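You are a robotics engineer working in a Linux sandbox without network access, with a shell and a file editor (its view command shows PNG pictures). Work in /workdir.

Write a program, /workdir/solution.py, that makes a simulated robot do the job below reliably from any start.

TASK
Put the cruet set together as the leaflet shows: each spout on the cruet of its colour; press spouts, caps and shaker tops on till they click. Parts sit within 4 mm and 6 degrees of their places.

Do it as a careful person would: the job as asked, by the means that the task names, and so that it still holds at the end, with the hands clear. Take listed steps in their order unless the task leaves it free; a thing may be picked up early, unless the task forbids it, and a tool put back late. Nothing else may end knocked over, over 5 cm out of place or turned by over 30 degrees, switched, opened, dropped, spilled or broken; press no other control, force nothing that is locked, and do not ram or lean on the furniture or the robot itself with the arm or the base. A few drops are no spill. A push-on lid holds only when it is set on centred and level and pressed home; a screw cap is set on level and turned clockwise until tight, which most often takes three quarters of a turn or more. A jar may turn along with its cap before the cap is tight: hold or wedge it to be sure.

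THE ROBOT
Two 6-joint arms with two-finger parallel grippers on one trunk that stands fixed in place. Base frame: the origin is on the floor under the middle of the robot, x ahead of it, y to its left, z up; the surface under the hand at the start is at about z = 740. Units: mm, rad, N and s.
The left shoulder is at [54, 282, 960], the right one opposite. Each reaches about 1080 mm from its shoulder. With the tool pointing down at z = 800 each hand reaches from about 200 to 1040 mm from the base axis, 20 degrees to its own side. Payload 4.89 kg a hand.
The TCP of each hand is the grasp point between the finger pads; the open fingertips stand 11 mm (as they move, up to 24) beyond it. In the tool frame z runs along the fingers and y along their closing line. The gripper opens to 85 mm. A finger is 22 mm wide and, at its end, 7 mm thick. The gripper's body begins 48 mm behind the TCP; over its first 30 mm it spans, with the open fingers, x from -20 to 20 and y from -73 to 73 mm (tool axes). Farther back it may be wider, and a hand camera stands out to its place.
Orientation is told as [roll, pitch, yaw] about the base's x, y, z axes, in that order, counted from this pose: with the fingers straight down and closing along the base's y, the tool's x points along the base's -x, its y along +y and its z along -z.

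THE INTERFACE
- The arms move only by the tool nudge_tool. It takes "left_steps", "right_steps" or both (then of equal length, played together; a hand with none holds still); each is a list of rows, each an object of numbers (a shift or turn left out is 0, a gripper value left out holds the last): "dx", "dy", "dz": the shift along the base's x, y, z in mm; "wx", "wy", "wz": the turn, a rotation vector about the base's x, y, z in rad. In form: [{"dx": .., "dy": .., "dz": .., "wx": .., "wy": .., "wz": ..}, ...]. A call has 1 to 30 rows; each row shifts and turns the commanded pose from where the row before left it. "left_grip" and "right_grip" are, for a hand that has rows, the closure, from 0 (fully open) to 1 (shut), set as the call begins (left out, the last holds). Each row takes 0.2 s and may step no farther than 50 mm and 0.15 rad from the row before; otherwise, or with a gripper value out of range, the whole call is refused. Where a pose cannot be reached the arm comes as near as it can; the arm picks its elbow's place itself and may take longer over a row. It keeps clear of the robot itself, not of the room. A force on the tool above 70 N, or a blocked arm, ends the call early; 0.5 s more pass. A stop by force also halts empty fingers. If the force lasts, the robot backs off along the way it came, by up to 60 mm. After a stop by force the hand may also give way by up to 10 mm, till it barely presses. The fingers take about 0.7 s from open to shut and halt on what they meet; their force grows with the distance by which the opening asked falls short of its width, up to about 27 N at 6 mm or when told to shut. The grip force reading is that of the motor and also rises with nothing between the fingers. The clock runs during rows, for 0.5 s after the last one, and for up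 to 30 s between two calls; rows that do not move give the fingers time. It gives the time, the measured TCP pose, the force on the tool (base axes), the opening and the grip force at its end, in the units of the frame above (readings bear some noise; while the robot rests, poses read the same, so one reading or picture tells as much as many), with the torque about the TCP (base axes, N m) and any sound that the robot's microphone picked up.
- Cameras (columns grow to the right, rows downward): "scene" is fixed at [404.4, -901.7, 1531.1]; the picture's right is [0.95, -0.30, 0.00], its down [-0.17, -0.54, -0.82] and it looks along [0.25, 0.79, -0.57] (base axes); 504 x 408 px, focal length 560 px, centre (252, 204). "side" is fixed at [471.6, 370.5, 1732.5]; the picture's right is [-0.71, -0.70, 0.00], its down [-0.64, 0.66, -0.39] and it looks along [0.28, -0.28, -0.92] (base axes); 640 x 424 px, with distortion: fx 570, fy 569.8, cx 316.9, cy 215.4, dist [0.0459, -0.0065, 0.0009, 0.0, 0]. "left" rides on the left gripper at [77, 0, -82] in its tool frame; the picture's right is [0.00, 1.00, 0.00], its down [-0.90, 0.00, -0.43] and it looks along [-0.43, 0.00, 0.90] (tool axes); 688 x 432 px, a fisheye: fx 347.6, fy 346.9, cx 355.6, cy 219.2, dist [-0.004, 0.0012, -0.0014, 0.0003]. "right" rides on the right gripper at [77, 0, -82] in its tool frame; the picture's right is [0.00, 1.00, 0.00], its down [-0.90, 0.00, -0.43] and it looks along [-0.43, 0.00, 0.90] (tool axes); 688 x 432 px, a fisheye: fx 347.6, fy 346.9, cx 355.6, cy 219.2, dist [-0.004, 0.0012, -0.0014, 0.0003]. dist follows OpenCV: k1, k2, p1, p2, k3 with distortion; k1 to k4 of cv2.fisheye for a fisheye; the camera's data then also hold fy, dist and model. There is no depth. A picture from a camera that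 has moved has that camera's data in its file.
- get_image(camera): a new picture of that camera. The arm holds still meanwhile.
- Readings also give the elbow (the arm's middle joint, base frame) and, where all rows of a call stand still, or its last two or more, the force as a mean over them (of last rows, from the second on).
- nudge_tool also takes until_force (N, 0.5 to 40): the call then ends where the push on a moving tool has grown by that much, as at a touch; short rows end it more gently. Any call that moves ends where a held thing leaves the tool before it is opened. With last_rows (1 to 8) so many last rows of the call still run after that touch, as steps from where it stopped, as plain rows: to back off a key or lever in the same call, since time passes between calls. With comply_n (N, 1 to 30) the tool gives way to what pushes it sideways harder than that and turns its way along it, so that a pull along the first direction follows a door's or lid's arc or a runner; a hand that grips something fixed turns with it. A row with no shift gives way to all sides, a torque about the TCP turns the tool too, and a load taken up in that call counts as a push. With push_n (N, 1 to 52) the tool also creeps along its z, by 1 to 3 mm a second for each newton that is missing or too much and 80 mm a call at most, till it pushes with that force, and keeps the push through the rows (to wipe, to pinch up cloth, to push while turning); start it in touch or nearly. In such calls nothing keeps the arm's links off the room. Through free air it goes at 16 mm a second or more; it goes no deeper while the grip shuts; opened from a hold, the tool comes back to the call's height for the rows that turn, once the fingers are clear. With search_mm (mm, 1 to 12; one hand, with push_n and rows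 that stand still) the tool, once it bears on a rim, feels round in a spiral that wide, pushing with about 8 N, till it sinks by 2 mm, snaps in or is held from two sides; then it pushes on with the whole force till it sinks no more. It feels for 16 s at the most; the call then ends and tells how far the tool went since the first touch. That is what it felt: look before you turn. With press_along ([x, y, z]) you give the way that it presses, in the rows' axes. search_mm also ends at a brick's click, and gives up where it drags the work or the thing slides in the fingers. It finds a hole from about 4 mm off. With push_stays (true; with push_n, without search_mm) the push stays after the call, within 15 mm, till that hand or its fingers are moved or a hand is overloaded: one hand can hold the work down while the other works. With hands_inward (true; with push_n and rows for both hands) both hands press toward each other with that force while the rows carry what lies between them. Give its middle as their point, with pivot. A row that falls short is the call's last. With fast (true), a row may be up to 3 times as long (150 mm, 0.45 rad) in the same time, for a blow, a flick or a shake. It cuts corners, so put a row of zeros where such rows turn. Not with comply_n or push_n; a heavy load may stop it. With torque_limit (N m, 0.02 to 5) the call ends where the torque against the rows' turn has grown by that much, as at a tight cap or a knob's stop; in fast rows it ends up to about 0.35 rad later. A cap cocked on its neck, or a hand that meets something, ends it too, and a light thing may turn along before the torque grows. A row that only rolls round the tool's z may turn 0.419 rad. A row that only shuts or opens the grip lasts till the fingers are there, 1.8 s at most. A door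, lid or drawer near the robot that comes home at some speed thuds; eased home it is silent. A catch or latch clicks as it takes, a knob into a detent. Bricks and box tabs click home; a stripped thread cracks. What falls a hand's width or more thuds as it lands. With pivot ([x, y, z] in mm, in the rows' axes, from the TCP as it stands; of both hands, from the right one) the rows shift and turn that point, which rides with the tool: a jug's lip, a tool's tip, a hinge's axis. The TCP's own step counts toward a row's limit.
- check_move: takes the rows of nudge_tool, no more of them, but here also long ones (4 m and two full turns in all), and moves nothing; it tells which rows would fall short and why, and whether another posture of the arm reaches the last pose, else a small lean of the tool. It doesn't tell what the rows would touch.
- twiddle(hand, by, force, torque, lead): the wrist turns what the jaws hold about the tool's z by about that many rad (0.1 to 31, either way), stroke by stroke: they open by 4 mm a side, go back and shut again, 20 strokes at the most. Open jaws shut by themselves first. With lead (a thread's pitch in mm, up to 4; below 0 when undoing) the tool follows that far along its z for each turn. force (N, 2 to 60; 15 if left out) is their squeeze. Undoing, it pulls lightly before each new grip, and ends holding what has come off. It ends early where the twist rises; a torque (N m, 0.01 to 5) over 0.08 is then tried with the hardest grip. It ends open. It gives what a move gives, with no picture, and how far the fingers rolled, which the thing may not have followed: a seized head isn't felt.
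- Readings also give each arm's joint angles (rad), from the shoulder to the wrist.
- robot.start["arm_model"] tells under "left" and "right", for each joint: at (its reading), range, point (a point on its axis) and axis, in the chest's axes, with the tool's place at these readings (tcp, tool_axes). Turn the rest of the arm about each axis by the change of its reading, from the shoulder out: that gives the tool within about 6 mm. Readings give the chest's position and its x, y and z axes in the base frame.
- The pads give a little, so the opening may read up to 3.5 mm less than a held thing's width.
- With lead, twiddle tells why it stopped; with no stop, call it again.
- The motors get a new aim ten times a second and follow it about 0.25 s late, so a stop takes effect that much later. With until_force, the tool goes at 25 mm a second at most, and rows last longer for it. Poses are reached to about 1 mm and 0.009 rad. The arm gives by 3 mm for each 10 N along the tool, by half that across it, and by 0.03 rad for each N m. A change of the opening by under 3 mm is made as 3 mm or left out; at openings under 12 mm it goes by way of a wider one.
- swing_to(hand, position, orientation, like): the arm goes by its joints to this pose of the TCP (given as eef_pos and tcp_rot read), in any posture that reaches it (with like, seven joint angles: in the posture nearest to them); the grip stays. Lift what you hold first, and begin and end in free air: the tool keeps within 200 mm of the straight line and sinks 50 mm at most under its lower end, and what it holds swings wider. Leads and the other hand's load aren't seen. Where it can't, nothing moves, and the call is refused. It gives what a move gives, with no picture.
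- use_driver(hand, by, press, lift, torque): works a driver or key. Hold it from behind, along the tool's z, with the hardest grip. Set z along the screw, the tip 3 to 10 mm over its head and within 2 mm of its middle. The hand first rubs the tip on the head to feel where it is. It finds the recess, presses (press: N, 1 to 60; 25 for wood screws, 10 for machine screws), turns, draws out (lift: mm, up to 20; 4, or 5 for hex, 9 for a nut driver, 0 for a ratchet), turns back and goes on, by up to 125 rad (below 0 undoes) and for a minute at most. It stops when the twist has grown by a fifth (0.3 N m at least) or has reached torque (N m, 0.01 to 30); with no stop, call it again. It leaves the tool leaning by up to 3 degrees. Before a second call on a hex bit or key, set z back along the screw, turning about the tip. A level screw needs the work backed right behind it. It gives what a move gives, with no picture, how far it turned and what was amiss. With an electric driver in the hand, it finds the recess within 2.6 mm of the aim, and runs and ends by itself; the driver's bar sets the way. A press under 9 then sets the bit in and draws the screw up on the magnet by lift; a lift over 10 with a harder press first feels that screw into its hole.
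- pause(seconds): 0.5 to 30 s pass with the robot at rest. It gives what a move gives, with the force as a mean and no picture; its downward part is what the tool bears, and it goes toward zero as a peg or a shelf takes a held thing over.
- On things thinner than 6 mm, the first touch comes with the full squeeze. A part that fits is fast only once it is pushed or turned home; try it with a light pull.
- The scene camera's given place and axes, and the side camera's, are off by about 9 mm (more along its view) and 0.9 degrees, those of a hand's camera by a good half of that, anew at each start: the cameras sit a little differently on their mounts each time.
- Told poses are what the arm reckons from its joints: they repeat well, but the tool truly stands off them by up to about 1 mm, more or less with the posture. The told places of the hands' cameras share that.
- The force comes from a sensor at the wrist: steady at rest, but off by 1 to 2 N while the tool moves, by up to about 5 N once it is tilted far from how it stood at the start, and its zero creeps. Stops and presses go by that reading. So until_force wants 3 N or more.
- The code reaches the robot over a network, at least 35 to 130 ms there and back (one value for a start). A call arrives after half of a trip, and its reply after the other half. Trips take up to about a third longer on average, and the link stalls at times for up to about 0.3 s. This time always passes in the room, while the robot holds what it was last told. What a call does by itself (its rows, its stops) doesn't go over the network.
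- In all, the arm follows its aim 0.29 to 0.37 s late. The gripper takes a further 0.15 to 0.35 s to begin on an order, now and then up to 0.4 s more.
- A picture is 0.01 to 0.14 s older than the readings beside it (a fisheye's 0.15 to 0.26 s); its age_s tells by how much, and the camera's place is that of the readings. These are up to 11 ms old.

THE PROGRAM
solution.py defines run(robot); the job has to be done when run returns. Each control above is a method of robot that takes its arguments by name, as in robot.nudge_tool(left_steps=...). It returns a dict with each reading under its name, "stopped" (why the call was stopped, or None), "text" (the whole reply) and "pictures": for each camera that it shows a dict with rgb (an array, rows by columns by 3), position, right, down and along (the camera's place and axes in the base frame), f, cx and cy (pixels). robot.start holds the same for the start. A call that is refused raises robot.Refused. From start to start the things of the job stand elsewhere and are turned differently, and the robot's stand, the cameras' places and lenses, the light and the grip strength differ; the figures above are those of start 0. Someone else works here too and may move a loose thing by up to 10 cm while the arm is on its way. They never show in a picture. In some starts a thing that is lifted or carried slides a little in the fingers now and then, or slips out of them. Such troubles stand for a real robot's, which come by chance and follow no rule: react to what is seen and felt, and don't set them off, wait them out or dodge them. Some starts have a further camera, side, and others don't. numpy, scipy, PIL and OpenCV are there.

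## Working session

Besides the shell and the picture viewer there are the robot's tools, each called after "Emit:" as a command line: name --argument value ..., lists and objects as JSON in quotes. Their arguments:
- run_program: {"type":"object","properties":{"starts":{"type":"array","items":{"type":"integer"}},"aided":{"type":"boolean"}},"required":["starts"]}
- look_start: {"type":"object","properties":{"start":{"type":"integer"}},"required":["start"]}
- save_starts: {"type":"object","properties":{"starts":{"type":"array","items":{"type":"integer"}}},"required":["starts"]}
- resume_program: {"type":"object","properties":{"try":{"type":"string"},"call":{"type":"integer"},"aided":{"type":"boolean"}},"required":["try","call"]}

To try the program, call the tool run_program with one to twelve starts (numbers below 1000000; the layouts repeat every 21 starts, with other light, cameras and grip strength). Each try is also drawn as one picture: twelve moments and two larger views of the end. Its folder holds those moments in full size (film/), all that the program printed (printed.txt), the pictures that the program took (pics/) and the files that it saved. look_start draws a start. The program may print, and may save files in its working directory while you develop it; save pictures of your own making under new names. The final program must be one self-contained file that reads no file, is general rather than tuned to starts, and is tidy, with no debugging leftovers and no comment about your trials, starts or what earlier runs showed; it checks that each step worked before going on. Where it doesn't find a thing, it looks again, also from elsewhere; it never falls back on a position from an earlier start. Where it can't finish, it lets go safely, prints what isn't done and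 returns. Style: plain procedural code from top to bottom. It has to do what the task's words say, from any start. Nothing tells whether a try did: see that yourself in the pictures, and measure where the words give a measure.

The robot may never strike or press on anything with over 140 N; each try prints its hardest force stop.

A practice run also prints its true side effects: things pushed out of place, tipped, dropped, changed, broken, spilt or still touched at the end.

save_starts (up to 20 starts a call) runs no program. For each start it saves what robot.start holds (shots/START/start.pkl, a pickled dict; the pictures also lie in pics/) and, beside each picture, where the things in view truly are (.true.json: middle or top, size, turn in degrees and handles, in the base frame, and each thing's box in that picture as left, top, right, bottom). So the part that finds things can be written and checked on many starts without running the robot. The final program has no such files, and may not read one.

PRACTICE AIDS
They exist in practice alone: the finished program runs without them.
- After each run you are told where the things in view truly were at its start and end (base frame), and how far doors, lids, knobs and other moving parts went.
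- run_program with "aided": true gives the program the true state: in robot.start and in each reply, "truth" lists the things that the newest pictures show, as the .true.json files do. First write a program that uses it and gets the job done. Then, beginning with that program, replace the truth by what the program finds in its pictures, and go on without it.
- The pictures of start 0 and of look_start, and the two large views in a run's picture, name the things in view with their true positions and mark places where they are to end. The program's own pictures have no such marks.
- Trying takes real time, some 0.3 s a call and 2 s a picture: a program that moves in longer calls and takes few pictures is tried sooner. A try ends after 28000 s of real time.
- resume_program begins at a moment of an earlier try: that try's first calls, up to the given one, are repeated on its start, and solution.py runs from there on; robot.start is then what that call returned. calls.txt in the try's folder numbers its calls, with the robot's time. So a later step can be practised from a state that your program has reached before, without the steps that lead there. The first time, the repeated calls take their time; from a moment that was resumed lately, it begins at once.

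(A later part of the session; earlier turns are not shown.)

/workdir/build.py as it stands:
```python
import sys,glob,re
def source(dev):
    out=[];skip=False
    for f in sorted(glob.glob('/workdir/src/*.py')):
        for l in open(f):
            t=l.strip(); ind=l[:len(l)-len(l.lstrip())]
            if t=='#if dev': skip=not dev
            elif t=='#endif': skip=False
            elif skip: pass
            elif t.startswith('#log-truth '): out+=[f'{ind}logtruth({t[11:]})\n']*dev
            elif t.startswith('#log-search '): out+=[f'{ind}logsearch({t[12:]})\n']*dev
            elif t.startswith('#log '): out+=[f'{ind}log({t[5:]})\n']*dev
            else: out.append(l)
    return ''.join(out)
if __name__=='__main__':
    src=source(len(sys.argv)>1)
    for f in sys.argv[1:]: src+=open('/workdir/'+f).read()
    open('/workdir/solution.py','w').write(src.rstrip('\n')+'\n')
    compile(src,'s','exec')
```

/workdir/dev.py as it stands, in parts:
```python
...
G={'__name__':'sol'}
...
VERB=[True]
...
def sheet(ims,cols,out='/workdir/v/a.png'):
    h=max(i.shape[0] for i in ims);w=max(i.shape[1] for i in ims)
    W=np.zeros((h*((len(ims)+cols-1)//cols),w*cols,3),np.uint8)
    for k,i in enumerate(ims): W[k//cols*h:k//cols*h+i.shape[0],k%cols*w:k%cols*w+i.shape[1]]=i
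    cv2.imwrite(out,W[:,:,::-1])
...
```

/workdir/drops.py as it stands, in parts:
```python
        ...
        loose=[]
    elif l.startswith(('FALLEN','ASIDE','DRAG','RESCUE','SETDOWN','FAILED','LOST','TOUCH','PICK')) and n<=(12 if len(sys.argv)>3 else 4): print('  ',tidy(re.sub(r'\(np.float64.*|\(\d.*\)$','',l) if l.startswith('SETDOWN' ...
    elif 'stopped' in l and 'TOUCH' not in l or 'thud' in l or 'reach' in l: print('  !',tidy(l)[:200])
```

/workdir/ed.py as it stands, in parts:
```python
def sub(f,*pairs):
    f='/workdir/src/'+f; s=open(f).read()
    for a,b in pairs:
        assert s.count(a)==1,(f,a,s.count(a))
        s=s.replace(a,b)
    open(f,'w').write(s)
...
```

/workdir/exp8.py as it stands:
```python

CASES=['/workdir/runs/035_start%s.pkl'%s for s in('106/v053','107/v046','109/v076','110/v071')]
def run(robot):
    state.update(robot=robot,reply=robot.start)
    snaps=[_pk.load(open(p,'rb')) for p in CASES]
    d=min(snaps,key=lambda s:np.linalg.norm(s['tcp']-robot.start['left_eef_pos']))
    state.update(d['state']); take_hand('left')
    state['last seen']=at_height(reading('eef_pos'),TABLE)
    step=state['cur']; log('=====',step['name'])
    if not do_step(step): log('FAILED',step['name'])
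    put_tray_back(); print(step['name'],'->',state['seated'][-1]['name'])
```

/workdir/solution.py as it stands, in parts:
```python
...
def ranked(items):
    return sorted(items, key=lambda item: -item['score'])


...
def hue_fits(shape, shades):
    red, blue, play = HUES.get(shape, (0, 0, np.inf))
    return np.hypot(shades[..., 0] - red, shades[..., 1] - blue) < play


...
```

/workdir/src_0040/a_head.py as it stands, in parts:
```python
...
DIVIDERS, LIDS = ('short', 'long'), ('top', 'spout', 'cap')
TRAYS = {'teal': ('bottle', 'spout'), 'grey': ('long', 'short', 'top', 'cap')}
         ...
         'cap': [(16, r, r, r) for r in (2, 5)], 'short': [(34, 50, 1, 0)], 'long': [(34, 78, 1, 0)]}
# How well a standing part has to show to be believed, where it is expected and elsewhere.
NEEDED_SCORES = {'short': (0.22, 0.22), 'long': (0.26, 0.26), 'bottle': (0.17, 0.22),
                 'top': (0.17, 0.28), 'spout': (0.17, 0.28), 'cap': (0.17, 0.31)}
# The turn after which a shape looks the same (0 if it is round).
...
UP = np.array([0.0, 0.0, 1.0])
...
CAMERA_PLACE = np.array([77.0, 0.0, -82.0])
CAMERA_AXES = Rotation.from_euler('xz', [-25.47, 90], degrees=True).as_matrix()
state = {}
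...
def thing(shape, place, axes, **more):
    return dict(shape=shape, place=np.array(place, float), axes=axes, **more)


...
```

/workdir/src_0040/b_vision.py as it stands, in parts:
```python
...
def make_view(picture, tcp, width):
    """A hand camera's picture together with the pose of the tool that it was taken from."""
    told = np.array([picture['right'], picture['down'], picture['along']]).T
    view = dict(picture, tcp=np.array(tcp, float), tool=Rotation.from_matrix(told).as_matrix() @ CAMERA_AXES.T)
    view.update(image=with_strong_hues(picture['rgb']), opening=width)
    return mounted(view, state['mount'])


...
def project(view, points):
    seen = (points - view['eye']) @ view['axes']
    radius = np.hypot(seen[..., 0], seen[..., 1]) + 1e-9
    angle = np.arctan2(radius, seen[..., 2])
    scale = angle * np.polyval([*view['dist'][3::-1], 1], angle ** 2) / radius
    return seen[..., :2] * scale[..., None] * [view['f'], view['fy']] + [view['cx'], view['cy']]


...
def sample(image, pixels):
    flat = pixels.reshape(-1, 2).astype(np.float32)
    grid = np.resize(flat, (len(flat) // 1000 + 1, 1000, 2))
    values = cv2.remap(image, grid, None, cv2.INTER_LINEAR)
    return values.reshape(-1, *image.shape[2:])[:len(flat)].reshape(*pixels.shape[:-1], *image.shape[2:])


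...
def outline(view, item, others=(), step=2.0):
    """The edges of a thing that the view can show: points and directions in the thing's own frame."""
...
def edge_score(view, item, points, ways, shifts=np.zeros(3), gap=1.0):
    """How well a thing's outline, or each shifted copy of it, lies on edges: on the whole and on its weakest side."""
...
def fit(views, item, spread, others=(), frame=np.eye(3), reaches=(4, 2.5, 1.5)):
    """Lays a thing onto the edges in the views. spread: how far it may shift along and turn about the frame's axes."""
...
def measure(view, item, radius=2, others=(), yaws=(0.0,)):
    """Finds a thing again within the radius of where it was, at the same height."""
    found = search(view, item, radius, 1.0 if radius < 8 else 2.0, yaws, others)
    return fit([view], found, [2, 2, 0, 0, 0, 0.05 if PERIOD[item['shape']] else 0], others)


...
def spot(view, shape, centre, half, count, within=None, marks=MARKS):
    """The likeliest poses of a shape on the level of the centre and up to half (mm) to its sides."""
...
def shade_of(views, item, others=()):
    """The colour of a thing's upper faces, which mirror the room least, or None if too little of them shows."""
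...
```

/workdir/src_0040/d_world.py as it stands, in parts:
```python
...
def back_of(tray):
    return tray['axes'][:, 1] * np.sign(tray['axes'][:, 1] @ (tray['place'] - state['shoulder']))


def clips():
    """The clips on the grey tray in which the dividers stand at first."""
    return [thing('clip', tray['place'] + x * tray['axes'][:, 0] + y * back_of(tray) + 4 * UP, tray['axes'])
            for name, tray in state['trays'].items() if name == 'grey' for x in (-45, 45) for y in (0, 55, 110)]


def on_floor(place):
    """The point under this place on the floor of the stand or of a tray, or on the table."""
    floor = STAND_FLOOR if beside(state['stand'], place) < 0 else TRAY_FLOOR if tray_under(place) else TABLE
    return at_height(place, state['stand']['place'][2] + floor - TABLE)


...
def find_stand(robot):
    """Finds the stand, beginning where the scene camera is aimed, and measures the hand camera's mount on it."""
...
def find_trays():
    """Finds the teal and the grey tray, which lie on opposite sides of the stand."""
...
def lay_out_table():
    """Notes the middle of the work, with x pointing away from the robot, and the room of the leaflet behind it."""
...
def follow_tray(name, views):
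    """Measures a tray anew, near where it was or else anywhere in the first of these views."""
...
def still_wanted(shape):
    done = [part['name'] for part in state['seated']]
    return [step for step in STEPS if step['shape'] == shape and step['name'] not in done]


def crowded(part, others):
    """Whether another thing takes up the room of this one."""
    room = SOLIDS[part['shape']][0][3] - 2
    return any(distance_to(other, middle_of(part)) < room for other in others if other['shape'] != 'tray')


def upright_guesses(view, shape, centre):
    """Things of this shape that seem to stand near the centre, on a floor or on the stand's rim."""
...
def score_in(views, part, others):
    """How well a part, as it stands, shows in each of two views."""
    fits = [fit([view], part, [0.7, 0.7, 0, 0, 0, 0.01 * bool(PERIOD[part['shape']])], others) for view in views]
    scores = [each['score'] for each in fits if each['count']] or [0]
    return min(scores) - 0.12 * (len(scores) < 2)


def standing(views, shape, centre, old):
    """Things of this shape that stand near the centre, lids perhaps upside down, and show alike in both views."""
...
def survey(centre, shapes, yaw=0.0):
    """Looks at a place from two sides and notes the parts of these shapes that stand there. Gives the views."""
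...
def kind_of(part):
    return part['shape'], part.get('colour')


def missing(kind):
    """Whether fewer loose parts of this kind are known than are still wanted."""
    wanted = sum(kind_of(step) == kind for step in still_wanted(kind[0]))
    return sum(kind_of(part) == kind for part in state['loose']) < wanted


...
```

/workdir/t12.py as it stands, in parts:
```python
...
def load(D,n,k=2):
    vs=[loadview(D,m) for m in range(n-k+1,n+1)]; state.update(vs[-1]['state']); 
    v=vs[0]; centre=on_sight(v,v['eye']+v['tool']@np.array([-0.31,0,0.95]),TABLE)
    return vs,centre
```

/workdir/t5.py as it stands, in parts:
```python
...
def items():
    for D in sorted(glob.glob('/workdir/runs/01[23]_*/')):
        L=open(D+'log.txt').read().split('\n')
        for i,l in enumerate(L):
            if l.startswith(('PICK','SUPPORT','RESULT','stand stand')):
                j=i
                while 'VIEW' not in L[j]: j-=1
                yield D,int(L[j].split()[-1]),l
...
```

View /workdir/v/a.png

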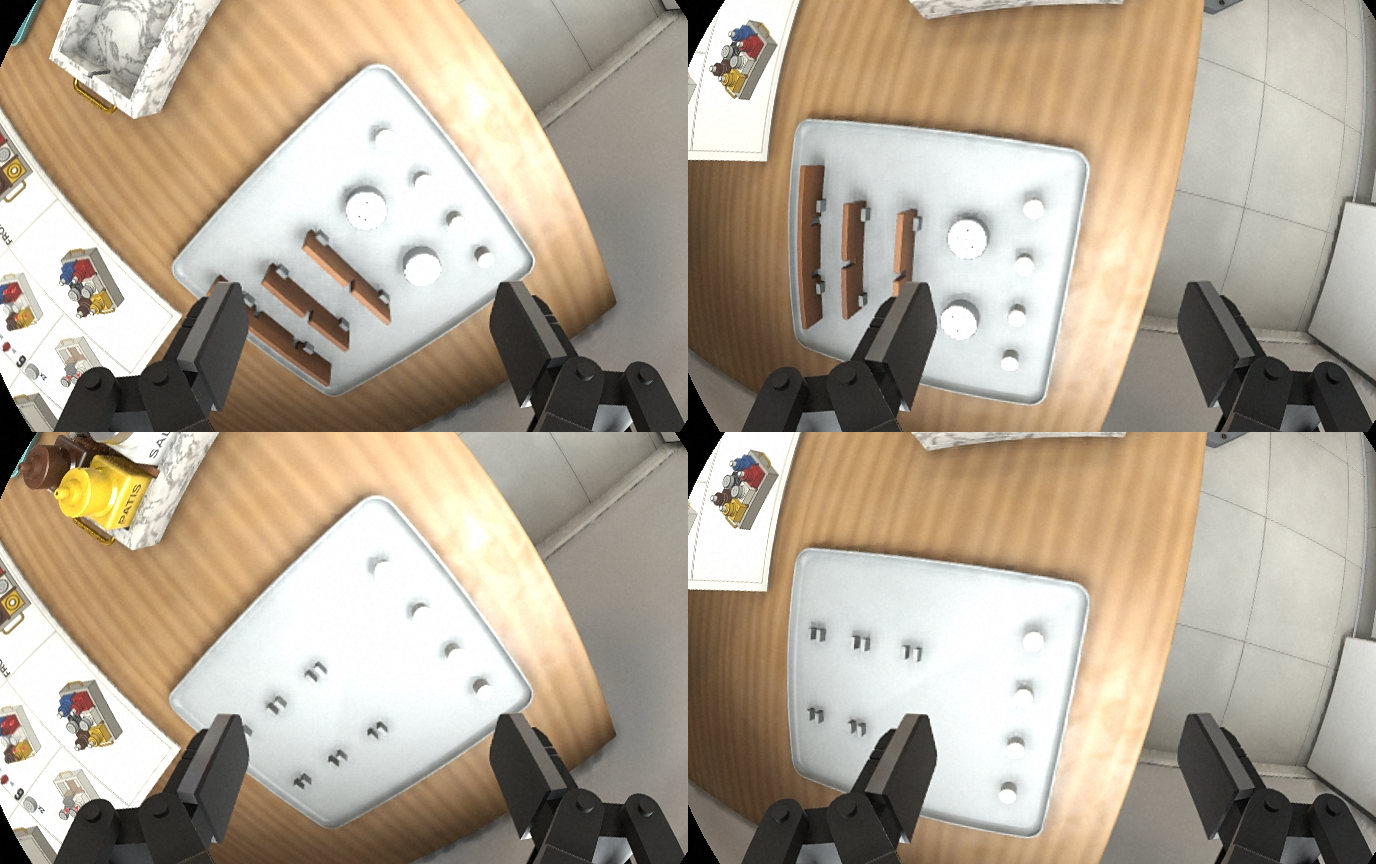

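```bash
cd /workdir && cat >> dev.py <<'E'

def picview(f,width=85.2):
    j=json.load(open(f[:-4]+'.json')); p={k:(np.array(v,float) if isinstance(v,list) else v) for k,v in j.items()}
    p['rgb']=cv2.imread(f)[:,:,::-1].copy()
    told=np.array([p['right'],p['down'],p['along']]).T
    tool=Rotation.from_matrix(told).as_matrix()@CAMERA_AXES.T
    return make_view(p,p['position']-tool@CAMERA_PLACE,width)
def replay_start(D):
    """find_stand, find_trays, lay_out_table on the pictures of a clean run; gives the iterator of later files"""
    files=[f for f in sorted(glob.glob(D+'pics/*_left.png')) if '/000_' not in f]
    it=iter(files); G['look_at']=lambda *a,**k: picview(next(it))
    sc=json.load(open(D+'pics/000_scene.json'))
    class R: start=dict(pictures=dict(scene=sc))
    state.update(mount=np.zeros(6), held=None, clicked=False, stand=None, trays={}, loose=[], seated=[], shades={}, searches=0,hand='left',shoulder=np.array([54.,282,960]))
    assert find_stand(R); find_trays(); lay_out_table()
    return it
E
cat > t40.py <<'E'
from dev import *
import sys
VERB[0]=False
D=sys.argv[1]
it=replay_start(D)
for name,shapes in TRAYS.items(): V=survey(state['trays'][name]['place'],shapes)
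print([(p['shape'],round(p['score'],2)) for p in state['loose']])
tray=state['trays']['grey']; b=back_of(tray)
for vs in (V,[picview(D+'pics/349_left.png'),picview(D+'pics/351_left.png')]):
  if vs is not V: follow_tray('grey',vs); tray=state['trays']['grey']
  for v in vs:
    print('guesses',[(np.round((g['place']-tray['place'])@tray['axes'])[:2].tolist(),round(float(g['score']),2)) for g in upright_guesses(v,'cap',tray['place'])])
  for x in (-75,-25,25,75):
    c=thing('cap',tray['place']+x*tray['axes'][:,0]-105*b+4*UP,np.eye(3))
    for v in vs:
        m=measure(v,c,3); sh=shade_of(vs,m)
        print(x,m['place']-c['place'],round(m['score'],2),round(score_in(vs,m,[]),2),sh)
E
python3 t40.py runs/040_start116/
```

```text
[('bottle', 0.41), ('bottle', 0.38), ('bottle', 0.37), ('bottle', 0.35), ('bottle', 0.33), ('bottle', 0.28), ('spout', 0.36), ('spout', 0.35), ('spout', 0.3), ('spout', 0.27), ('long', 0.49), ('short', 0.47), ('short', 0.44), ('top', 0.3), ('top', 0.25), ('cap', 0.23)]
guesses [([63.0, 109.0], 0.45), ([-46.0, -45.0], 0.44), ([-240.0, -17.0], 0.41), ([38.0, -44.0], 0.4), ([76.0, 108.0], 0.39), ([16.0, 109.0], 0.38), ([39.0, -98.0], 0.36), ([-46.0, 8.0], 0.34), ([-240.0, 4.0], 0.32)]
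guesses [([76.0, 108.0], 0.51), ([-75.0, 108.0], 0.46), ([-45.0, -44.0], 0.45), ([26.0, 109.0], 0.43), ([-47.0, -98.0], 0.42), ([-24.0, 108.0], 0.4), ([41.0, -98.0], 0.37), ([64.0, 108.0], 0.36), ([-240.0, -17.0], 0.35)]
-75 [-2.22  1.63  0.  ] 0.09 0.09 [0.   0.   0.46]
-75 [-1.58  2.62  0.  ] 0.23 0.07 [0.   0.   0.46]
-25 [-2.14  1.86  0.  ] 0.07 0.06 [0.   0.   0.46]
-25 [-1.83  2.05  0.  ] 0.16 0.06 [0.   0.   0.46]
25 [-2.05  2.03  0.  ] 0.12 0.13 [0.   0.   0.46]
25 [-1.94  2.17  0.  ] 0.22 0.12 [0.   0.   0.46]
75 [-1.98  2.01  0.  ] 0.24 0.24 [-0.    0.    0.46]
75 [-1.99  2.28  0.  ] 0.31 0.23 [-0.    0.    0.46]
guesses [([63.0, 109.0], 0.44), ([-47.0, -42.0], 0.4), ([37.0, -104.0], 0.38), ([-48.0, -1.0], 0.37), ([-239.0, -17.0], 0.37), ([-48.0, -57.0], 0.36), ([16.0, 109.0], 0.36), ([37.0, -51.0], 0.34), ([37.0, 11.0], 0.34)]
guesses [([-46.0, -96.0], 0.52), ([75.0, 109.0], 0.49), ([-75.0, 108.0], 0.41), ([-46.0, -43.0], 0.39), ([-238.0, -18.0], 0.39), ([38.0, -96.0], 0.34), ([-47.0, -2.0], 0.33), ([65.0, 107.0], 0.33), ([-47.0, -56.0], 0.32)]
-75 [-2.09  1.86  0.  ] 0.07 0.07 [-0.   -0.    0.42]
-75 [-1.43  2.41  0.  ] 0.19 0.06 [0.   0.   0.42]
-25 [-1.85  1.93  0.  ] 0.06 0.06 [0.   0.   0.42]
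-25 [-1.8   1.99  0.  ] 0.1 0.06 [0.   0.   0.42]
25 [-1.92  2.15  0.  ] 0.1 0.1 [ 0.   -0.    0.42]
25 [-1.78  2.51  0.  ] 0.18 0.1 [-0.    0.    0.42]
75 [-1.92  2.34  0.  ] 0.2 0.2 [0.   0.   0.42]
75 [-1.91  2.58  0.  ] 0.32 0.2 [ 0.   -0.    0.42]
```

```bash
cd /workdir && python3 - <<'E'
from dev import *
D='runs/040_start116/pics/'
for f in sorted(glob.glob(D+'*_left.png')):
    im=cv2.imread(f); print(f[-12:-9],int(np.median(im.mean(2))),round((im.min(2)>250).mean(),3),end=' | ')
a=cv2.imread(D+'349_left.png')[:,:,::-1]
print(a[128:142:2,364:394:2,1])
sheet([cv2.imread(D+f'{n}_left.png')[:,:,::-1] for n in ('154','172','353','355')],2)
E
```

```text
000 136 0.03 | 004 151 0.085 | 007 173 0.129 | 009 180 0.2 | 012 165 0.145 | 014 185 0.133 | 017 158 0.062 | 020 162 0.115 | 022 148 0.054 | 025 151 0.021 | 028 157 0.122 | 030 164 0.036 | 040 171 0.104 | 048 181 0.175 | 050 140 0.042 | 056 169 0.16 | 060 190 0.053 | 067 165 0.085 | 070 161 0.053 | 076 152 0.038 | 078 167 0.093 | 086 166 0.138 | 088 160 0.096 | 094 153 0.089 | 096 160 0.194 | 106 162 0.034 | 108 145 0.06 | 116 140 0.087 | 121 140 0.085 | 124 161 0.058 | 131 157 0.111 | 136 149 0.041 | 139 174 0.047 | 145 161 0.149 | 154 147 0.062 | 165 161 0.003 | 172 168 0.109 | 181 155 0.063 | 192 147 0.077 | 198 130 0.018 | 204 122 0.017 | 206 155 0.045 | 213 156 0.076 | 218 150 0.055 | 220 148 0.025 | 227 129 0.015 | 232 134 0.01 | 235 173 0.024 | 241 161 0.063 | 247 178 0.098 | 249 193 0.053 | 255 135 0.021 | 264 142 0.014 | 274 164 0.002 | 281 161 0.074 | 288 178 0.092 | 298 155 0.08 | 304 155 0.065 | 313 149 0.025 | 323 195 0.023 | 330 163 0.041 | 338 175 0.071 | 349 161 0.144 | 351 173 0.072 | 353 179 0.105 | 355 177 0.12 | 358 164 0.066 | 360 184 0.167 | 362 176 0.162 | 364 161 0.057 | 366 173 0.151 | 368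 171 0.154 | 370 176 0.139 | 372 178 0.119 | 375 159 0.034 | 377 161 0.028 | 379 169 0.14 | 381 178 0.016 | 384 160 0.014 | 386 170 0.02 | 388 169 0.099 | 390 161 0.077 | [[254 249 226 207 200 204 198 195 190 161 162 190 223 248 255]
 [254 243 218 203 197 208 204 189 195 255 255 255 255 255 250]
 [255 240 215 199 192 192 195 255 255 255 255 255 255 252 255]
 [255 239 213 197 189 193 245 255 254 253 255 255 255 252 255]
 [255 243 216 199 198 199 255 254 254 255 254 254 255 255 255]
 [255 249 220 204 198 220 255 253 255 253 255 255 255 253 254]
 [255 255 236 216 198 248 255 254 255 255 255 255 255 254 255]]
```

View /workdir/v/a.png

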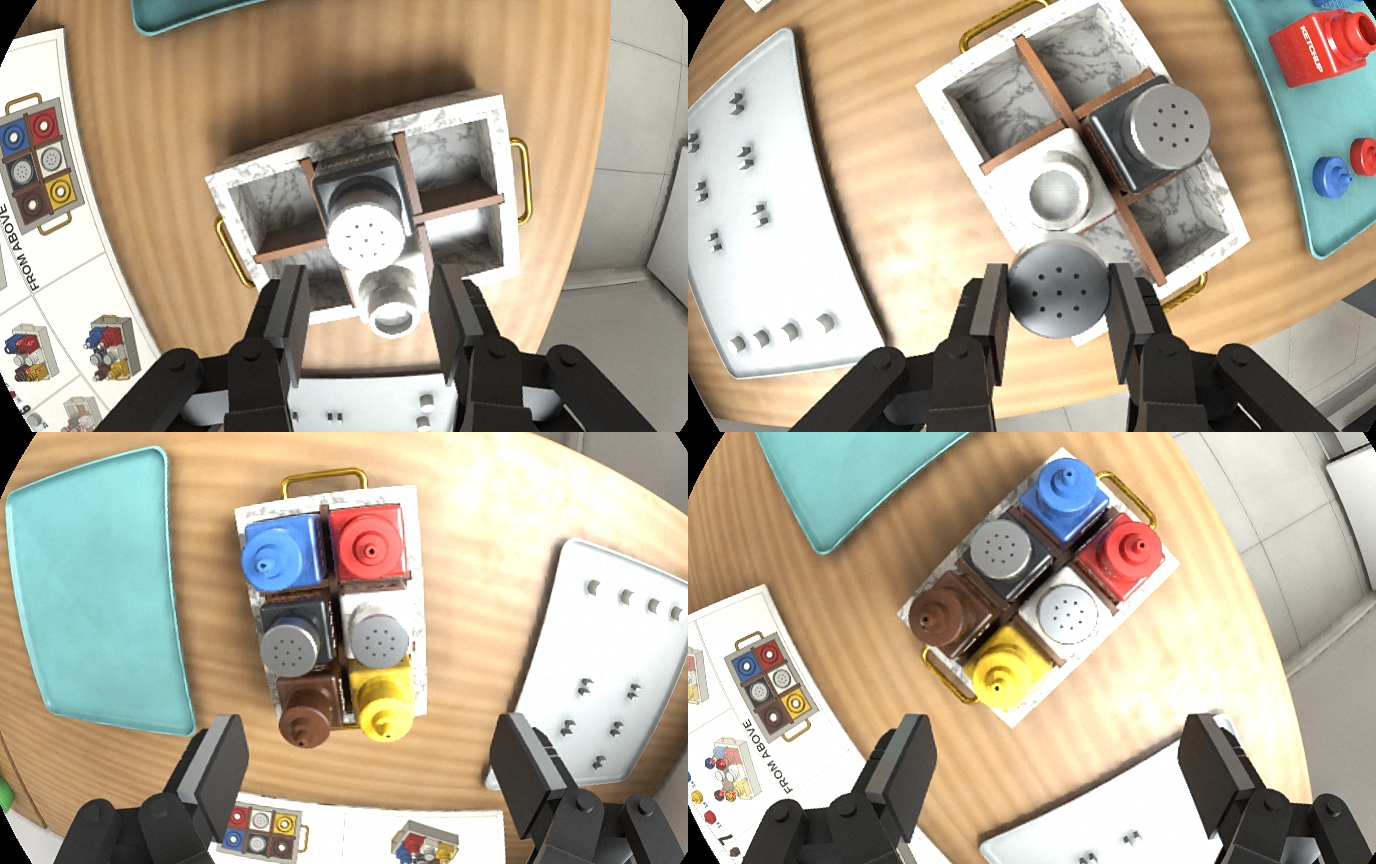

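```bash
cd /workdir && python3 - <<'E'
from dev import *
D='runs/040_start116/pics/'
sheet([cv2.imread(D+f'{n}_left.png')[:,:,::-1] for n in ('139','165','040','366')],2)
E
```

```text
(no output)
```

View /workdir/v/a.png

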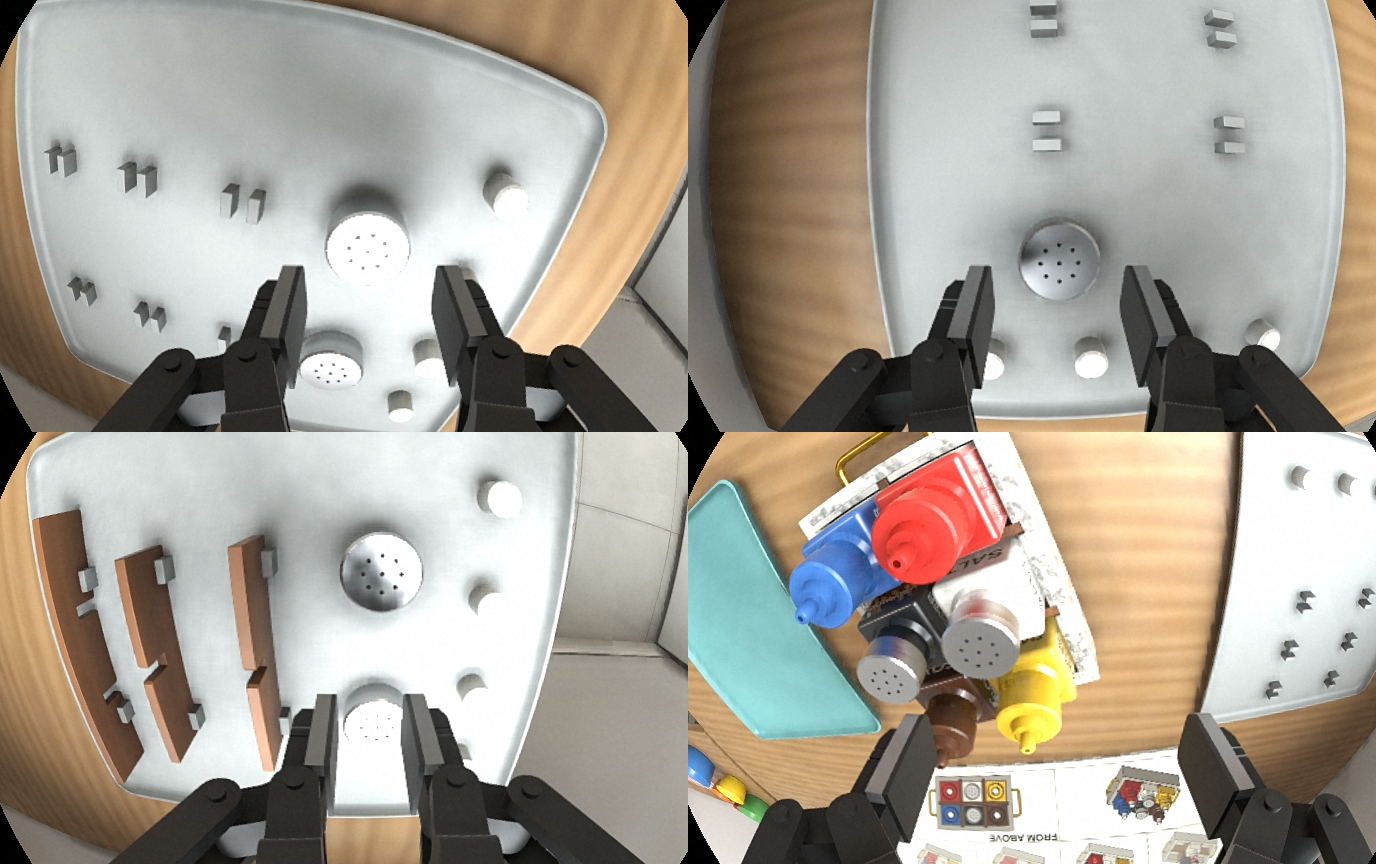

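```bash
cd /workdir && cat > t41.py <<'E'
from dev import *
import sys
VERB[0]=False
D='runs/040_start116/'
it=replay_start(D)
for name,shapes in TRAYS.items(): V=survey(state['trays'][name]['place'],shapes)
def sc(view,item,lim=240):
    points,ways=outline(view,item)
    if len(points)<12: return (0,0,0)
    px=project(view,item['place']+points@item['axes'].T)
    g=cv2.erode(view['image'].min(2),np.ones((3,3),np.uint8))
    k=sample(g,px)<lim
    return round(float(edge_score(view,item,points,ways)),2), round(k.mean(),2), round(float(edge_score(view,item,points[k],ways[k])),2) if k.sum()>3 else 0
tray=state['trays']['grey']
for vs in (V,[picview(D+'pics/349_left.png'),picview(D+'pics/351_left.png')]):
  if vs is not V: follow_tray('grey',vs); tray=state['trays']['grey']
  b=back_of(tray)
  gs=[thing('cap',tray['place']+x*tray['axes'][:,0]-108*b+4*UP,np.eye(3)) for x in (-75,-25,25,75)]
  for v in vs:
    for g in gs+spot(v,'cap',on_floor(tray['place']),200,16):
        m=measure(v,g,3); sh=shade_of(vs,m)
        print(np.round((m['place']-tray['place'])@tray['axes'])[:2],[sc(w,fit([w],m,[.7,.7,0,0,0,0])) for w in vs],sh)
    print()
E
python3 t41.py | sed 's/np.float64//g'
```

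```text
[-75. 108.] [(0.09, (0.48), 0.25), (0.19, (0.73), 0.28)] [0.   0.   0.46]
[-25. 108.] [(0.06, (0.54), 0.08), (0.16, (0.7), 0.26)] [0.   0.   0.46]
[ 25. 108.] [(0.12, (0.54), 0.28), (0.22, (0.86), 0.24)] [0.   0.   0.46]
[ 75. 108.] [(0.23, (0.89), 0.25), (0.31, (0.97), 0.31)] [0.   0.   0.46]
[ 63. 108.] [(0.17, (0.8), 0.2), (0.11, (0.89), 0.13)] [ 0.01 -0.06 -0.29]
[-46. -42.] [(0.03, (1.0), 0.03), (0.04, (1.0), 0.04)] [-0.05 -0.01 -0.13]
[-238.  -14.] [(0.1, (1.0), 0.1), (0.08, (1.0), 0.08)] [ 0.03 -0.05  0.21]
[ 37. -44.] [(0.1, (1.0), 0.1), (-0.01, (1.0), -0.01)] [ 0.07 -0.08 -0.7 ]
[ 75. 108.] [(0.24, (0.89), 0.25), (0.31, (0.97), 0.31)] [0.   0.   0.46]
[ 18. 108.] [(0.08, (0.77), 0.11), (0.12, (0.82), 0.17)] [ 0.   -0.01  0.38]
[ 40. -96.] [(-0.02, (1.0), -0.02), (0.0, (1.0), 0.0)] [-0.02 -0.02 -0.38]
[-47.   7.] [(0.02, (1.0), 0.02), (-0.04, (1.0), -0.04)] [ 0.02 -0.02 -0.15]
[-242.    1.] [(0.05, (1.0), 0.05), (-0.03, (1.0), -0.03)] [ 0.03 -0.06  0.26]
[38.  9.] [(0.09, (1.0), 0.09), (0, 0, 0)] [-0.   -0.01 -0.05]
[ -26. -102.] [(0.03, (1.0), 0.03), (0.04, (1.0), 0.04)] [ 0.29 -0.23 -1.04]
[-267.   15.] [(0.08, (0.77), 0.12), (0, 0, 0)] [ 0.   -0.01  0.48]
[-122. -129.] [(0.07, (1.0), 0.07), (0.06, (1.0), 0.06)] [-0.03 -0.    0.21]
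[-29. 216.] [(0.09, (1.0), 0.09), (0.06, (1.0), 0.06)] [ 0.12 -0.21  0.31]
[  28. -102.] [(0.11, (1.0), 0.11), (0.07, (1.0), 0.07)] [ 0.28 -0.26 -1.41]
[ -8. 215.] [(0.07, (1.0), 0.07), (0.05, (1.0), 0.05)] [ 0.13 -0.22  0.3 ]

[-74. 108.] [(0.07, (0.41), 0.22), (0.23, (0.79), 0.27)] [0.   0.   0.46]
[-25. 108.] [(0.06, (0.52), 0.09), (0.16, (0.7), 0.25)] [0.   0.   0.46]
[ 25. 108.] [(0.12, (0.52), 0.29), (0.22, (0.86), 0.23)] [0.   0.   0.46]
[ 75. 108.] [(0.23, (0.89), 0.25), (0.31, (0.95), 0.32)] [-0.    0.    0.46]
[ 75. 108.] [(0.23, (0.89), 0.25), (0.31, (0.95), 0.32)] [-0.    0.    0.46]
[-74. 108.] [(0.07, (0.43), 0.22), (0.23, (0.77), 0.28)] [ 0.   -0.    0.46]
[-45. -43.] [(0.04, (1.0), 0.04), (0.05, (1.0), 0.05)] [-0.01 -0.02 -0.13]
[ 25. 108.] [(0.12, (0.52), 0.29), (0.22, (0.88), 0.23)] [0.   0.   0.46]
[-46. -96.] [(0.05, (1.0), 0.05), (0.06, (1.0), 0.06)] [-0.03 -0.01 -0.39]
[-25. 108.] [(0.06, (0.52), 0.09), (0.16, (0.7), 0.25)] [ 0.   -0.    0.46]
[ 40. -97.] [(0.01, (1.0), 0.01), (0.06, (1.0), 0.06)] [-0.01 -0.02 -0.37]
[ 65. 108.] [(0.11, (0.8), 0.14), (0.11, (0.88), 0.13)] [ 0.01 -0.05 -0.23]
[-240.  -16.] [(0.09, (1.0), 0.09), (0.05, (1.0), 0.05)] [ 0.03 -0.05  0.24]
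[  29. -101.] [(0.1, (1.0), 0.1), (0.09, (1.0), 0.09)] [ 0.28 -0.22 -1.38]
[-50.  58.] [(0.06, (0.51), 0.16), (0.06, (0.49), 0.17)] [0.   0.   0.46]
[-45.  12.] [(0.03, (1.0), 0.03), (0.02, (1.0), 0.02)] [-0.03 -0.01  0.02]
[ 12. 229.] [(0.02, (1.0), 0.02), (0.07, (1.0), 0.07)] [ 0.05 -0.08 -0.22]
[ 10. 107.] [(0.04, (0.8), 0.06), (0.06, (1.0), 0.06)] [-0.02 -0.01  0.07]
[31. 53.] [(0.02, (0.52), 0.16), (0.04, (0.6), 0.19)] [0.   0.   0.46]
[ -6. 214.] [(0.06, (1.0), 0.06), (0.06, (1.0), 0.06)] [ 0.13 -0.22  0.3 ]

[-76. 108.] [(0.07, (0.46), 0.21), (0.16, (0.62), 0.29)] [-0.   -0.    0.42]
[-25. 108.] [(0.05, (0.51), 0.06), (0.1, (0.66), 0.21)] [0.   0.   0.42]
[ 25. 108.] [(0.1, (0.54), 0.3), (0.18, (0.6), 0.29)] [0.   0.   0.42]
[ 75. 108.] [(0.2, (0.63), 0.32), (0.32, (0.94), 0.33)] [0.   0.   0.42]
[ 63. 109.] [(0.14, (0.8), 0.17), (0.1, (0.89), 0.11)] [ 0.01 -0.06 -0.2 ]
[-48. -42.] [(0.18, (1.0), 0.18), (0.1, (1.0), 0.1)] [-0.03 -0.02 -0.1 ]
[  38. -105.] [(0.08, (1.0), 0.08), (0.09, (1.0), 0.09)] [-0.04 -0.02 -0.65]
[-48.   0.] [(0.18, (1.0), 0.18), (0.13, (1.0), 0.13)] [-0.03 -0.01 -0.14]
[-237.  -15.] [(0.08, (1.0), 0.08), (0.1, (1.0), 0.1)] [ 0.03 -0.05  0.21]
[-48. -56.] [(0.14, (1.0), 0.14), (0.08, (1.0), 0.08)] [-0.03 -0.01 -0.12]
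[ 16. 109.] [(0.12, (0.75), 0.16), (0.05, (0.83), 0.05)] [-0.01 -0.04 -0.03]
[ 37. -51.] [(0.09, (1.0), 0.09), (0.1, (1.0), 0.1)] [-0.04 -0.02 -0.53]
[36. 10.] [(0.02, (1.0), 0.02), (0, 0, 0)] [-0.03 -0.01 -0.01]
[ 75. 108.] [(0.2, (0.63), 0.32), (0.32, (0.94), 0.33)] [0.   0.   0.42]
[-47.  10.] [(0.08, (0.91), 0.08), (0.11, (1.0), 0.11)] [-0.03 -0.01  0.15]
[-241.    1.] [(0.03, (1.0), 0.03), (-0.09, (1.0), -0.09)] [ 0.03 -0.06  0.23]
[38.  1.] [(0.06, (1.0), 0.06), (0, 0, 0)] [-0.03  0.   -0.1 ]
[ -8. 215.] [(0.07, (1.0), 0.07), (0.06, (1.0), 0.06)] [ 0.13 -0.23  0.26]
[-259.   -0.] [(0.09, (1.0), 0.09), (0, 0, 0)] [ 0.02 -0.07  0.38]
[-28. 216.] [(0.08, (1.0), 0.08), (0.08, (1.0), 0.08)] [ 0.11 -0.21  0.28]

[-75. 108.] [(0.05, (0.36), 0.19), (0.19, (0.68), 0.26)] [0.   0.   0.42]
[-25. 108.] [(0.06, (0.51), 0.06), (0.1, (0.66), 0.21)] [ 0.   -0.    0.42]
[ 25. 108.] [(0.1, (0.52), 0.3), (0.18, (0.63), 0.28)] [-0.    0.    0.42]
[ 75. 108.] [(0.2, (0.63), 0.31), (0.32, (0.94), 0.33)] [ 0.   -0.    0.42]
[-47. -96.] [(0.2, (1.0), 0.2), (0.11, (1.0), 0.11)] [-0.03 -0.01 -0.3 ]
[ 75. 108.] [(0.2, (0.63), 0.31), (0.32, (0.94), 0.33)] [ 0.   -0.    0.42]
[-75. 108.] [(0.06, (0.36), 0.19), (0.19, (0.7), 0.26)] [0.   0.   0.42]
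[-47. -42.] [(0.15, (1.0), 0.15), (0.11, (1.0), 0.11)] [-0.03 -0.02 -0.02]
[-237.  -16.] [(0.08, (1.0), 0.08), (0.09, (1.0), 0.09)] [ 0.03 -0.05  0.21]
[ 38. -96.] [(0.14, (1.0), 0.14), (0.13, (1.0), 0.13)] [-0.03 -0.03 -0.43]
[-46.  -0.] [(0.08, (1.0), 0.08), (0.12, (1.0), 0.12)] [-0.03 -0.01  0.08]
[ 66. 108.] [(0.05, (0.77), 0.04), (0.07, (0.85), 0.06)] [ 0.   -0.05 -0.11]
[-48. -54.] [(0.13, (1.0), 0.13), (0.12, (1.0), 0.12)] [-0.03 -0.02 -0.3 ]
[-47.   9.] [(0.02, (0.97), 0.02), (0.11, (1.0), 0.11)] [-0.03 -0.    0.23]
[ 25. 108.] [(0.1, (0.52), 0.3), (0.17, (0.65), 0.28)] [-0.    0.    0.42]
[ -47. -108.] [(0, 0, 0), (0.12, (1.0), 0.12)] [-0.04 -0.02 -0.53]
[-25. 108.] [(0.05, (0.51), 0.06), (0.1, (0.66), 0.21)] [0.   0.   0.42]
[ 37. -55.] [(0.07, (1.0), 0.07), (0.05, (1.0), 0.05)] [-0.03 -0.02 -0.38]
[ -8. 215.] [(0.07, (1.0), 0.07), (0.06, (1.0), 0.06)] [ 0.13 -0.22  0.27]
[ -87. -189.] [(0, 0, 0), (-0.02, (1.0), -0.02)] [ 0.01 -0.05  0.34]
```

```bash
cd /workdir && cat ed.py && grep -n "first_sight\|NEEDED_SCORES\|survey(\|standing(" src/*.py exp8.py && sed -n '/^def standing/,/^def patches/p' src/d_world.py && sed -n '/^def loose_part/,$p' src/d_world.py
```

```text
def sub(f,*pairs):
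    f='/workdir/src/'+f; s=open(f).read()
    for a,b in pairs:
        assert s.count(a)==1,(f,a,s.count(a))
        s=s.replace(a,b)
    open(f,'w').write(s)
def between(f,a,b,new):
    f='/workdir/src/'+f; s=open(f).read(); i=s.index(a); j=s.index(b,i) if b else len(s)
    open(f,'w').write(s[:i]+new+s[j:])
src/a_head.py:68:NEEDED_SCORES = {'short': (0.22, 0.22), 'long': (0.26, 0.26), 'bottle': (0.17, 0.22),
src/d_world.py:180:def standing(views, shape, centre, old):
src/d_world.py:182:    others, (expected, unexpected) = known(), NEEDED_SCORES[shape]
src/d_world.py:185:    first_sight = any(kind_of(step) not in state['shades'] for step in still_wanted(shape))
src/d_world.py:195:            needed = expected if first_sight and tray_under(guess['place']) else unexpected
src/d_world.py:203:def survey(centre, shapes, yaw=0.0):
src/d_world.py:212:        for part in ranked(standing(views, shape, centre, old)):
src/d_world.py:348:            views = survey(place, TRAYS[home], -0.5 * (state['searches'] % 4))
src/e_hands.py:656:            survey(state['trays'][name]['place'], shapes)
def standing(views, shape, centre, old):
    """Things of this shape that stand near the centre, lids perhaps upside down, and show alike in both views."""
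    others, (expected, unexpected) = known(), NEEDED_SCORES[shape]
    found = [dict(part, score=score_in(views, part, others)) for part in old if upright(part)]
    found = [part for part in found if part['score'] > expected]
    first_sight = any(kind_of(step) not in state['shades'] for step in still_wanted(shape))
    yaws = np.arange(0, np.pi / 2, 0.13) if shape == 'bottle' else [0.0]
    for view in views:
        for guess in upright_guesses(view, shape, centre):
            guess = measure(view, guess, 3, others, yaws)
            if shape in DIVIDERS:
                guess = measure(view, search(view, guess, 1, 1, others=others, stretch=45), 1, others)
            shade = shade_of(views, guess, others)
            if shade is None or crowded(guess, others) or not hue_fits(shape, shade):
                continue
            needed = expected if first_sight and tray_under(guess['place']) else unexpected
            for pose, least in [(guess, needed)] + [(upside_down(guess), 0.3)] * (shape in ('top', 'cap')):
                score = score_in(views, pose, others)
                if score > least:
                    found.append(dict(pose, score=score, shade=shade))
    return found


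def survey(centre, shapes, yaw=0.0):
    """Looks at a place from two sides and notes the parts of these shapes that stand there. Gives the views."""
    views = [look_at(centre, 310, yaw, 0.05), look_at(centre, 310, yaw + 0.9, 0.3)]
    for name, tray in state['trays'].items():
        if apart(tray['place'], centre) < 150:
            follow_tray(name, views)
    for shape in [shape for shape in shapes if still_wanted(shape)]:
        old, parts = [part for part in state['loose'] if part['shape'] == shape], []
        state['loose'] = [part for part in state['loose'] if part['shape'] != shape]
        for part in ranked(standing(views, shape, centre, old)):
            before = next((other for other in old if apart(other['place'], part['place']) < 15), part)
            if (upright(part) or not upright(before)) and not crowded(part, parts):
                parts.append(dict(part, shade=before['shade']))
        parts += [part for part in old if apart(part['place'], centre) > 170
                  and all(apart(part['place'], other['place']) > 15 for other in parts)]
        colours = [step.get('colour') for step in still_wanted(shape)]
        costs = np.array([[(shade_gap(part['shade'], COLOURS[colour]) ** 2 if colour else 0) - 0.3 * part['score']
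                           for colour in colours] for part in parts]).reshape(-1, len(colours))
        for k, c in zip(*linear_sum_assignment(np.minimum(costs, 0.4))):
            if costs[k, c] < 0.4:
                state['loose'].append(dict(parts[k], colour=colours[c]))
                state['shades'].setdefault((shape, colours[c]), parts[k]['shade'])
                #log 'LOOSE', colours[c], show(parts[k]), 'tilt %.0f' % np.degrees(np.arccos(np.clip(parts[k]['axes'][2, 2], -1, 1))), parts[k]['shade']
    return views


def patches(views, maps, shape, centre, count):
def loose_part(step):
    """A loose part for this step, a stray one first. If one of its kind is missing, looks round for that."""
    kind, home = kind_of(step), 'teal' if step['shape'] in TRAYS['teal'] else 'grey'
    places = [state.pop('last seen')] * 2 if 'last seen' in state else []
    places += [state['trays'][home]['place']] if state['trays'] else []
    places += [on_table(-40, left) for left in (0, 200, -200, 400, -400)]
    for place in places:
        if missing(kind):
            views = survey(place, TRAYS[home], -0.5 * (state['searches'] % 4))
            state['searches'] += 1
            if missing(kind) and kind in state['shades']:
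                find_fallen(views, kind, place)
            #log-search kind, place
    return min((part for part in state['loose'] if kind_of(part) == kind), default=None, key=lambda part: (
        upright(part), bool(tray_under(part['place'])), apart(part['place'], state['shoulder'])))
```

```bash
cd /workdir && python3 - <<'E'
from ed import *
sub('a_head.py',("'top': (0.17, 0.28), 'spout': (0.17, 0.28), 'cap': (0.17, 0.31)}","'top': (0.08, 0.28), 'spout': (0.17, 0.28), 'cap': (0.04, 0.31)}"),
 ("# How well a standing part has to show to be believed, where it is expected and elsewhere.","# How well a standing part has to show to be believed, where it is expected (glare may hide much) and elsewhere."))
sub('d_world.py',("def standing(views, shape, centre, old):","def standing(views, shape, centre, old, on_tray):"),
 ("    first_sight = any(kind_of(step) not in state['shades'] for step in still_wanted(shape))\n","    in_the_way = others + clips() * (shape not in DIVIDERS)\n"),
 ("            if shade is None or crowded(guess, others) or not hue_fits(shape, shade):","            if shade is None or crowded(guess, in_the_way) or not hue_fits(shape, shade):"),
 ("expected if first_sight and tray_under","expected if on_tray and tray_under"),
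 ("def survey(centre, shapes, yaw=0.0):","def survey(centre, shapes, yaw=0.0, on_tray=True):"),
 ("ranked(standing(views, shape, centre, old)):","ranked(standing(views, shape, centre, old, on_tray)):"),
 ("-0.5 * (state['searches'] % 4))\n","-0.5 * (state['searches'] % 4), on_tray=kind not in state['shades'])\n"),
 ("            #log-search kind, place\n","            #log-search kind, place\n    if missing(kind) and state['trays']:\n        survey(state['trays'][home]['place'], [step['shape']], -0.5 * (state['searches'] % 4))\n"))
E
sed -i 's/on_tray/expecting/g' src/d_world.py && python3 build.py && awk 'length>120' solution.py; python3 t40.py runs/040_start116/ | head -1; timeout 500 python3 t14.py 034 035
```

```text
[('bottle', 0.41), ('bottle', 0.38), ('bottle', 0.37), ('bottle', 0.35), ('bottle', 0.33), ('bottle', 0.28), ('spout', 0.36), ('spout', 0.35), ('spout', 0.3), ('spout', 0.27), ('long', 0.49), ('short', 0.47), ('short', 0.44), ('top', 0.3), ('top', 0.25), ('cap', 0.23), ('cap', 0.12), ('cap', 0.06), ('cap', 0.06)]
034_start100 19 15 [] min {'short': 0.43, 'long': 0.49, 'bottle': 0.28, 'top': 0.35, 'spout': 0.24, 'cap': 0.29} 7s
034_start101 19 15 [] min {'short': 0.36, 'long': 0.45, 'bottle': 0.29, 'top': 0.29, 'spout': 0.29, 'cap': 0.3} 7s
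034_start102 19 15 [] min {'short': 0.43, 'long': 0.48, 'bottle': 0.29, 'top': 0.33, 'spout': 0.28, 'cap': 0.23} 7s
034_start103 19 15 [] min {'short': 0.41, 'long': 0.43, 'bottle': 0.28, 'top': 0.3, 'spout': 0.25, 'cap': 0.37} 7s
034_start105 19 15 [] min {'short': 0.45, 'long': 0.48, 'bottle': 0.32, 'top': 0.29, 'spout': 0.25, 'cap': 0.39} 7s
034_start93 19 15 [] min {'short': 0.44, 'long': 0.44, 'bottle': 0.32, 'top': 0.42, 'spout': 0.25, 'cap': 0.33} 7s
034_start94 19 15 [] min {'short': 0.42, 'long': 0.42, 'bottle': 0.27, 'top': 0.41, 'spout': 0.22, 'cap': 0.39} 7s
034_start95 19 15 [] min {'short': 0.42, 'long': 0.43, 'bottle': 0.28, 'top': 0.33, 'spout': 0.22, 'cap': 0.37} 7s
034_start96 19 15 [] min {'short': 0.37, 'long': 0.45, 'bottle': 0.31, 'top': 0.33, 'spout': 0.26, 'cap': 0.34} 7s
034_start97 19 15 [] min {'short': 0.39, 'long': 0.41, 'bottle': 0.28, 'top': 0.22, 'spout': 0.27, 'cap': 0.41} 7s
034_start98 19 15 [] min {'short': 0.41, 'long': 0.46, 'bottle': 0.23, 'top': 0.3, 'spout': 0.28, 'cap': 0.29} 8s
034_start99 19 15 [] min {'short': 0.44, 'long': 0.46, 'bottle': 0.31, 'top': 0.33, 'spout': 0.27, 'cap': 0.33} 7s
035_start106 19 15 [] min {'short': 0.42, 'long': 0.47, 'bottle': 0.3, 'top': 0.18, 'spout': 0.26, 'cap': 0.38} 7s
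035_start107 19 15 [] min {'short': 0.37, 'long': 0.43, 'bottle': 0.25, 'top': 0.35, 'spout': 0.23, 'cap': 0.37} 7s
035_start108 19 15 [] min {'short': 0.39, 'long': 0.43, 'bottle': 0.29, 'top': 0.2, 'spout': 0.28, 'cap': 0.4} 7s
035_start109 19 15 [] min {'short': 0.36, 'long': 0.43, 'bottle': 0.27, 'top': 0.2, 'spout': 0.28, 'cap': 0.39} 7s
035_start110 19 15 [] min {'short': 0.4, 'long': 0.42, 'bottle': 0.32, 'top': 0.38, 'spout': 0.21, 'cap': 0.31} 7s
035_start111 19 15 [] min {'short': 0.45, 'long': 0.49, 'bottle': 0.3, 'top': 0.29, 'spout': 0.25, 'cap': 0.38} 7s
```

```bash
cd /workdir && python3 build.py hooks.py
```

```text
(no output)
```

Emit:
run_program --starts '[116]' --aided false

```text
start 116: the program ran to its end; ended at 1972 s after 834 calls; force stops 0; side effects: none; picture: runs/041_start116/film.png
truly, at the start (base frame, mm): marble cruet stand middle [778.0, 175.0, 763.0], turned -30.0 degrees; short divider middle [1034.0, 376.0, 761.0], turned -133.0 degrees; short divider middle [1074.0, 339.0, 761.0], turned -133.0 degrees; long divider middle [1115.0, 301.0, 761.0], turned -133.0 degrees; brown soy cruet middle [731.0, -47.0, 788.0], turned -128.0 degrees; blue vinegar cruet middle [663.0, -101.0, 788.0], turned 42.0 degrees; yellow patis cruet middle [633.0, -174.0, 788.0], turned -128.0 degrees; red ketchup cruet middle [668.0, 2.0, 788.0], turned -128.0 degrees; square salt shaker middle [594.0, -47.0, 788.0], turned 14.0 degrees; square pepper shaker middle [570.0, -124.0, 788.0], turned -128.0 degrees; brown cruet spout middle [518.0, -20.0, 760.0], turned -128.0 degrees; white spout cap middle [1005.0, 504.0, 752.0], turned -133.0 degrees; blue cruet spout middle [590.0, 72.0, 760.0], turned -128.0 degrees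; white spout cap middle [971.0, 467.0, 752.0], turned -133.0 degrees; yellow cruet spout middle [497.0, -101.0, 760.0], turned -2.0 degrees; white spout cap middle [937.0, 431.0, 752.0], turned -133.0 degrees
truly, at the end (base frame, mm): marble cruet stand middle [778.0, 175.0, 763.0], turned -30.0 degrees; short divider middle [802.0, 161.0, 769.0], turned -120.0 degrees; short divider middle [753.0, 189.0, 769.0], turned -119.0 degrees; long divider middle [778.0, 175.0, 769.0], turned -30.0 degrees; brown soy cruet middle [813.0, 123.0, 796.0], turned -120.0 degrees; blue vinegar cruet middle [715.0, 179.0, 796.0], turned 60.0 degrees; yellow patis cruet middle [840.0, 172.0, 796.0], turned -120.0 degrees; red ketchup cruet middle [744.0, 228.0, 796.0], turned -120.0 degrees; square salt shaker middle [791.0, 199.0, 796.0], turned 59.0 degrees; square pepper shaker middle [763.0, 150.0, 796.0], turned -119.0 degrees; brown cruet spout middle [813.0, 123.0, 844.0], turned -114.0 degrees; white spout cap middle [744.0, 228.0, 858.0], turned -148.0 degrees; blue cruet spout middle [715.0, 179.0, 844.0], turned -113.0 degrees; white spout cap middle [840.0, 172.0, 858.0], turned -149.0 degrees; yellow cruet spout middle [840.0, 172.0, 844.0], turned 43.0 degrees; white spout cap middle [715.0, 179.0, 858.0], turned -148.0 degrees
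The cruet set is put together.
```

```bash
cd /workdir; grep -n "STEP\|PICK\|SURVEYED\|LOOSE None cap\|FALLEN\|NEAR" runs/041_start116/log.txt | sed -n '/spout cap/,$p' | cut -c1-170 | awk '!/LOOSE/ || ++n%4==0' | head -120
```

```text
(no output)
```

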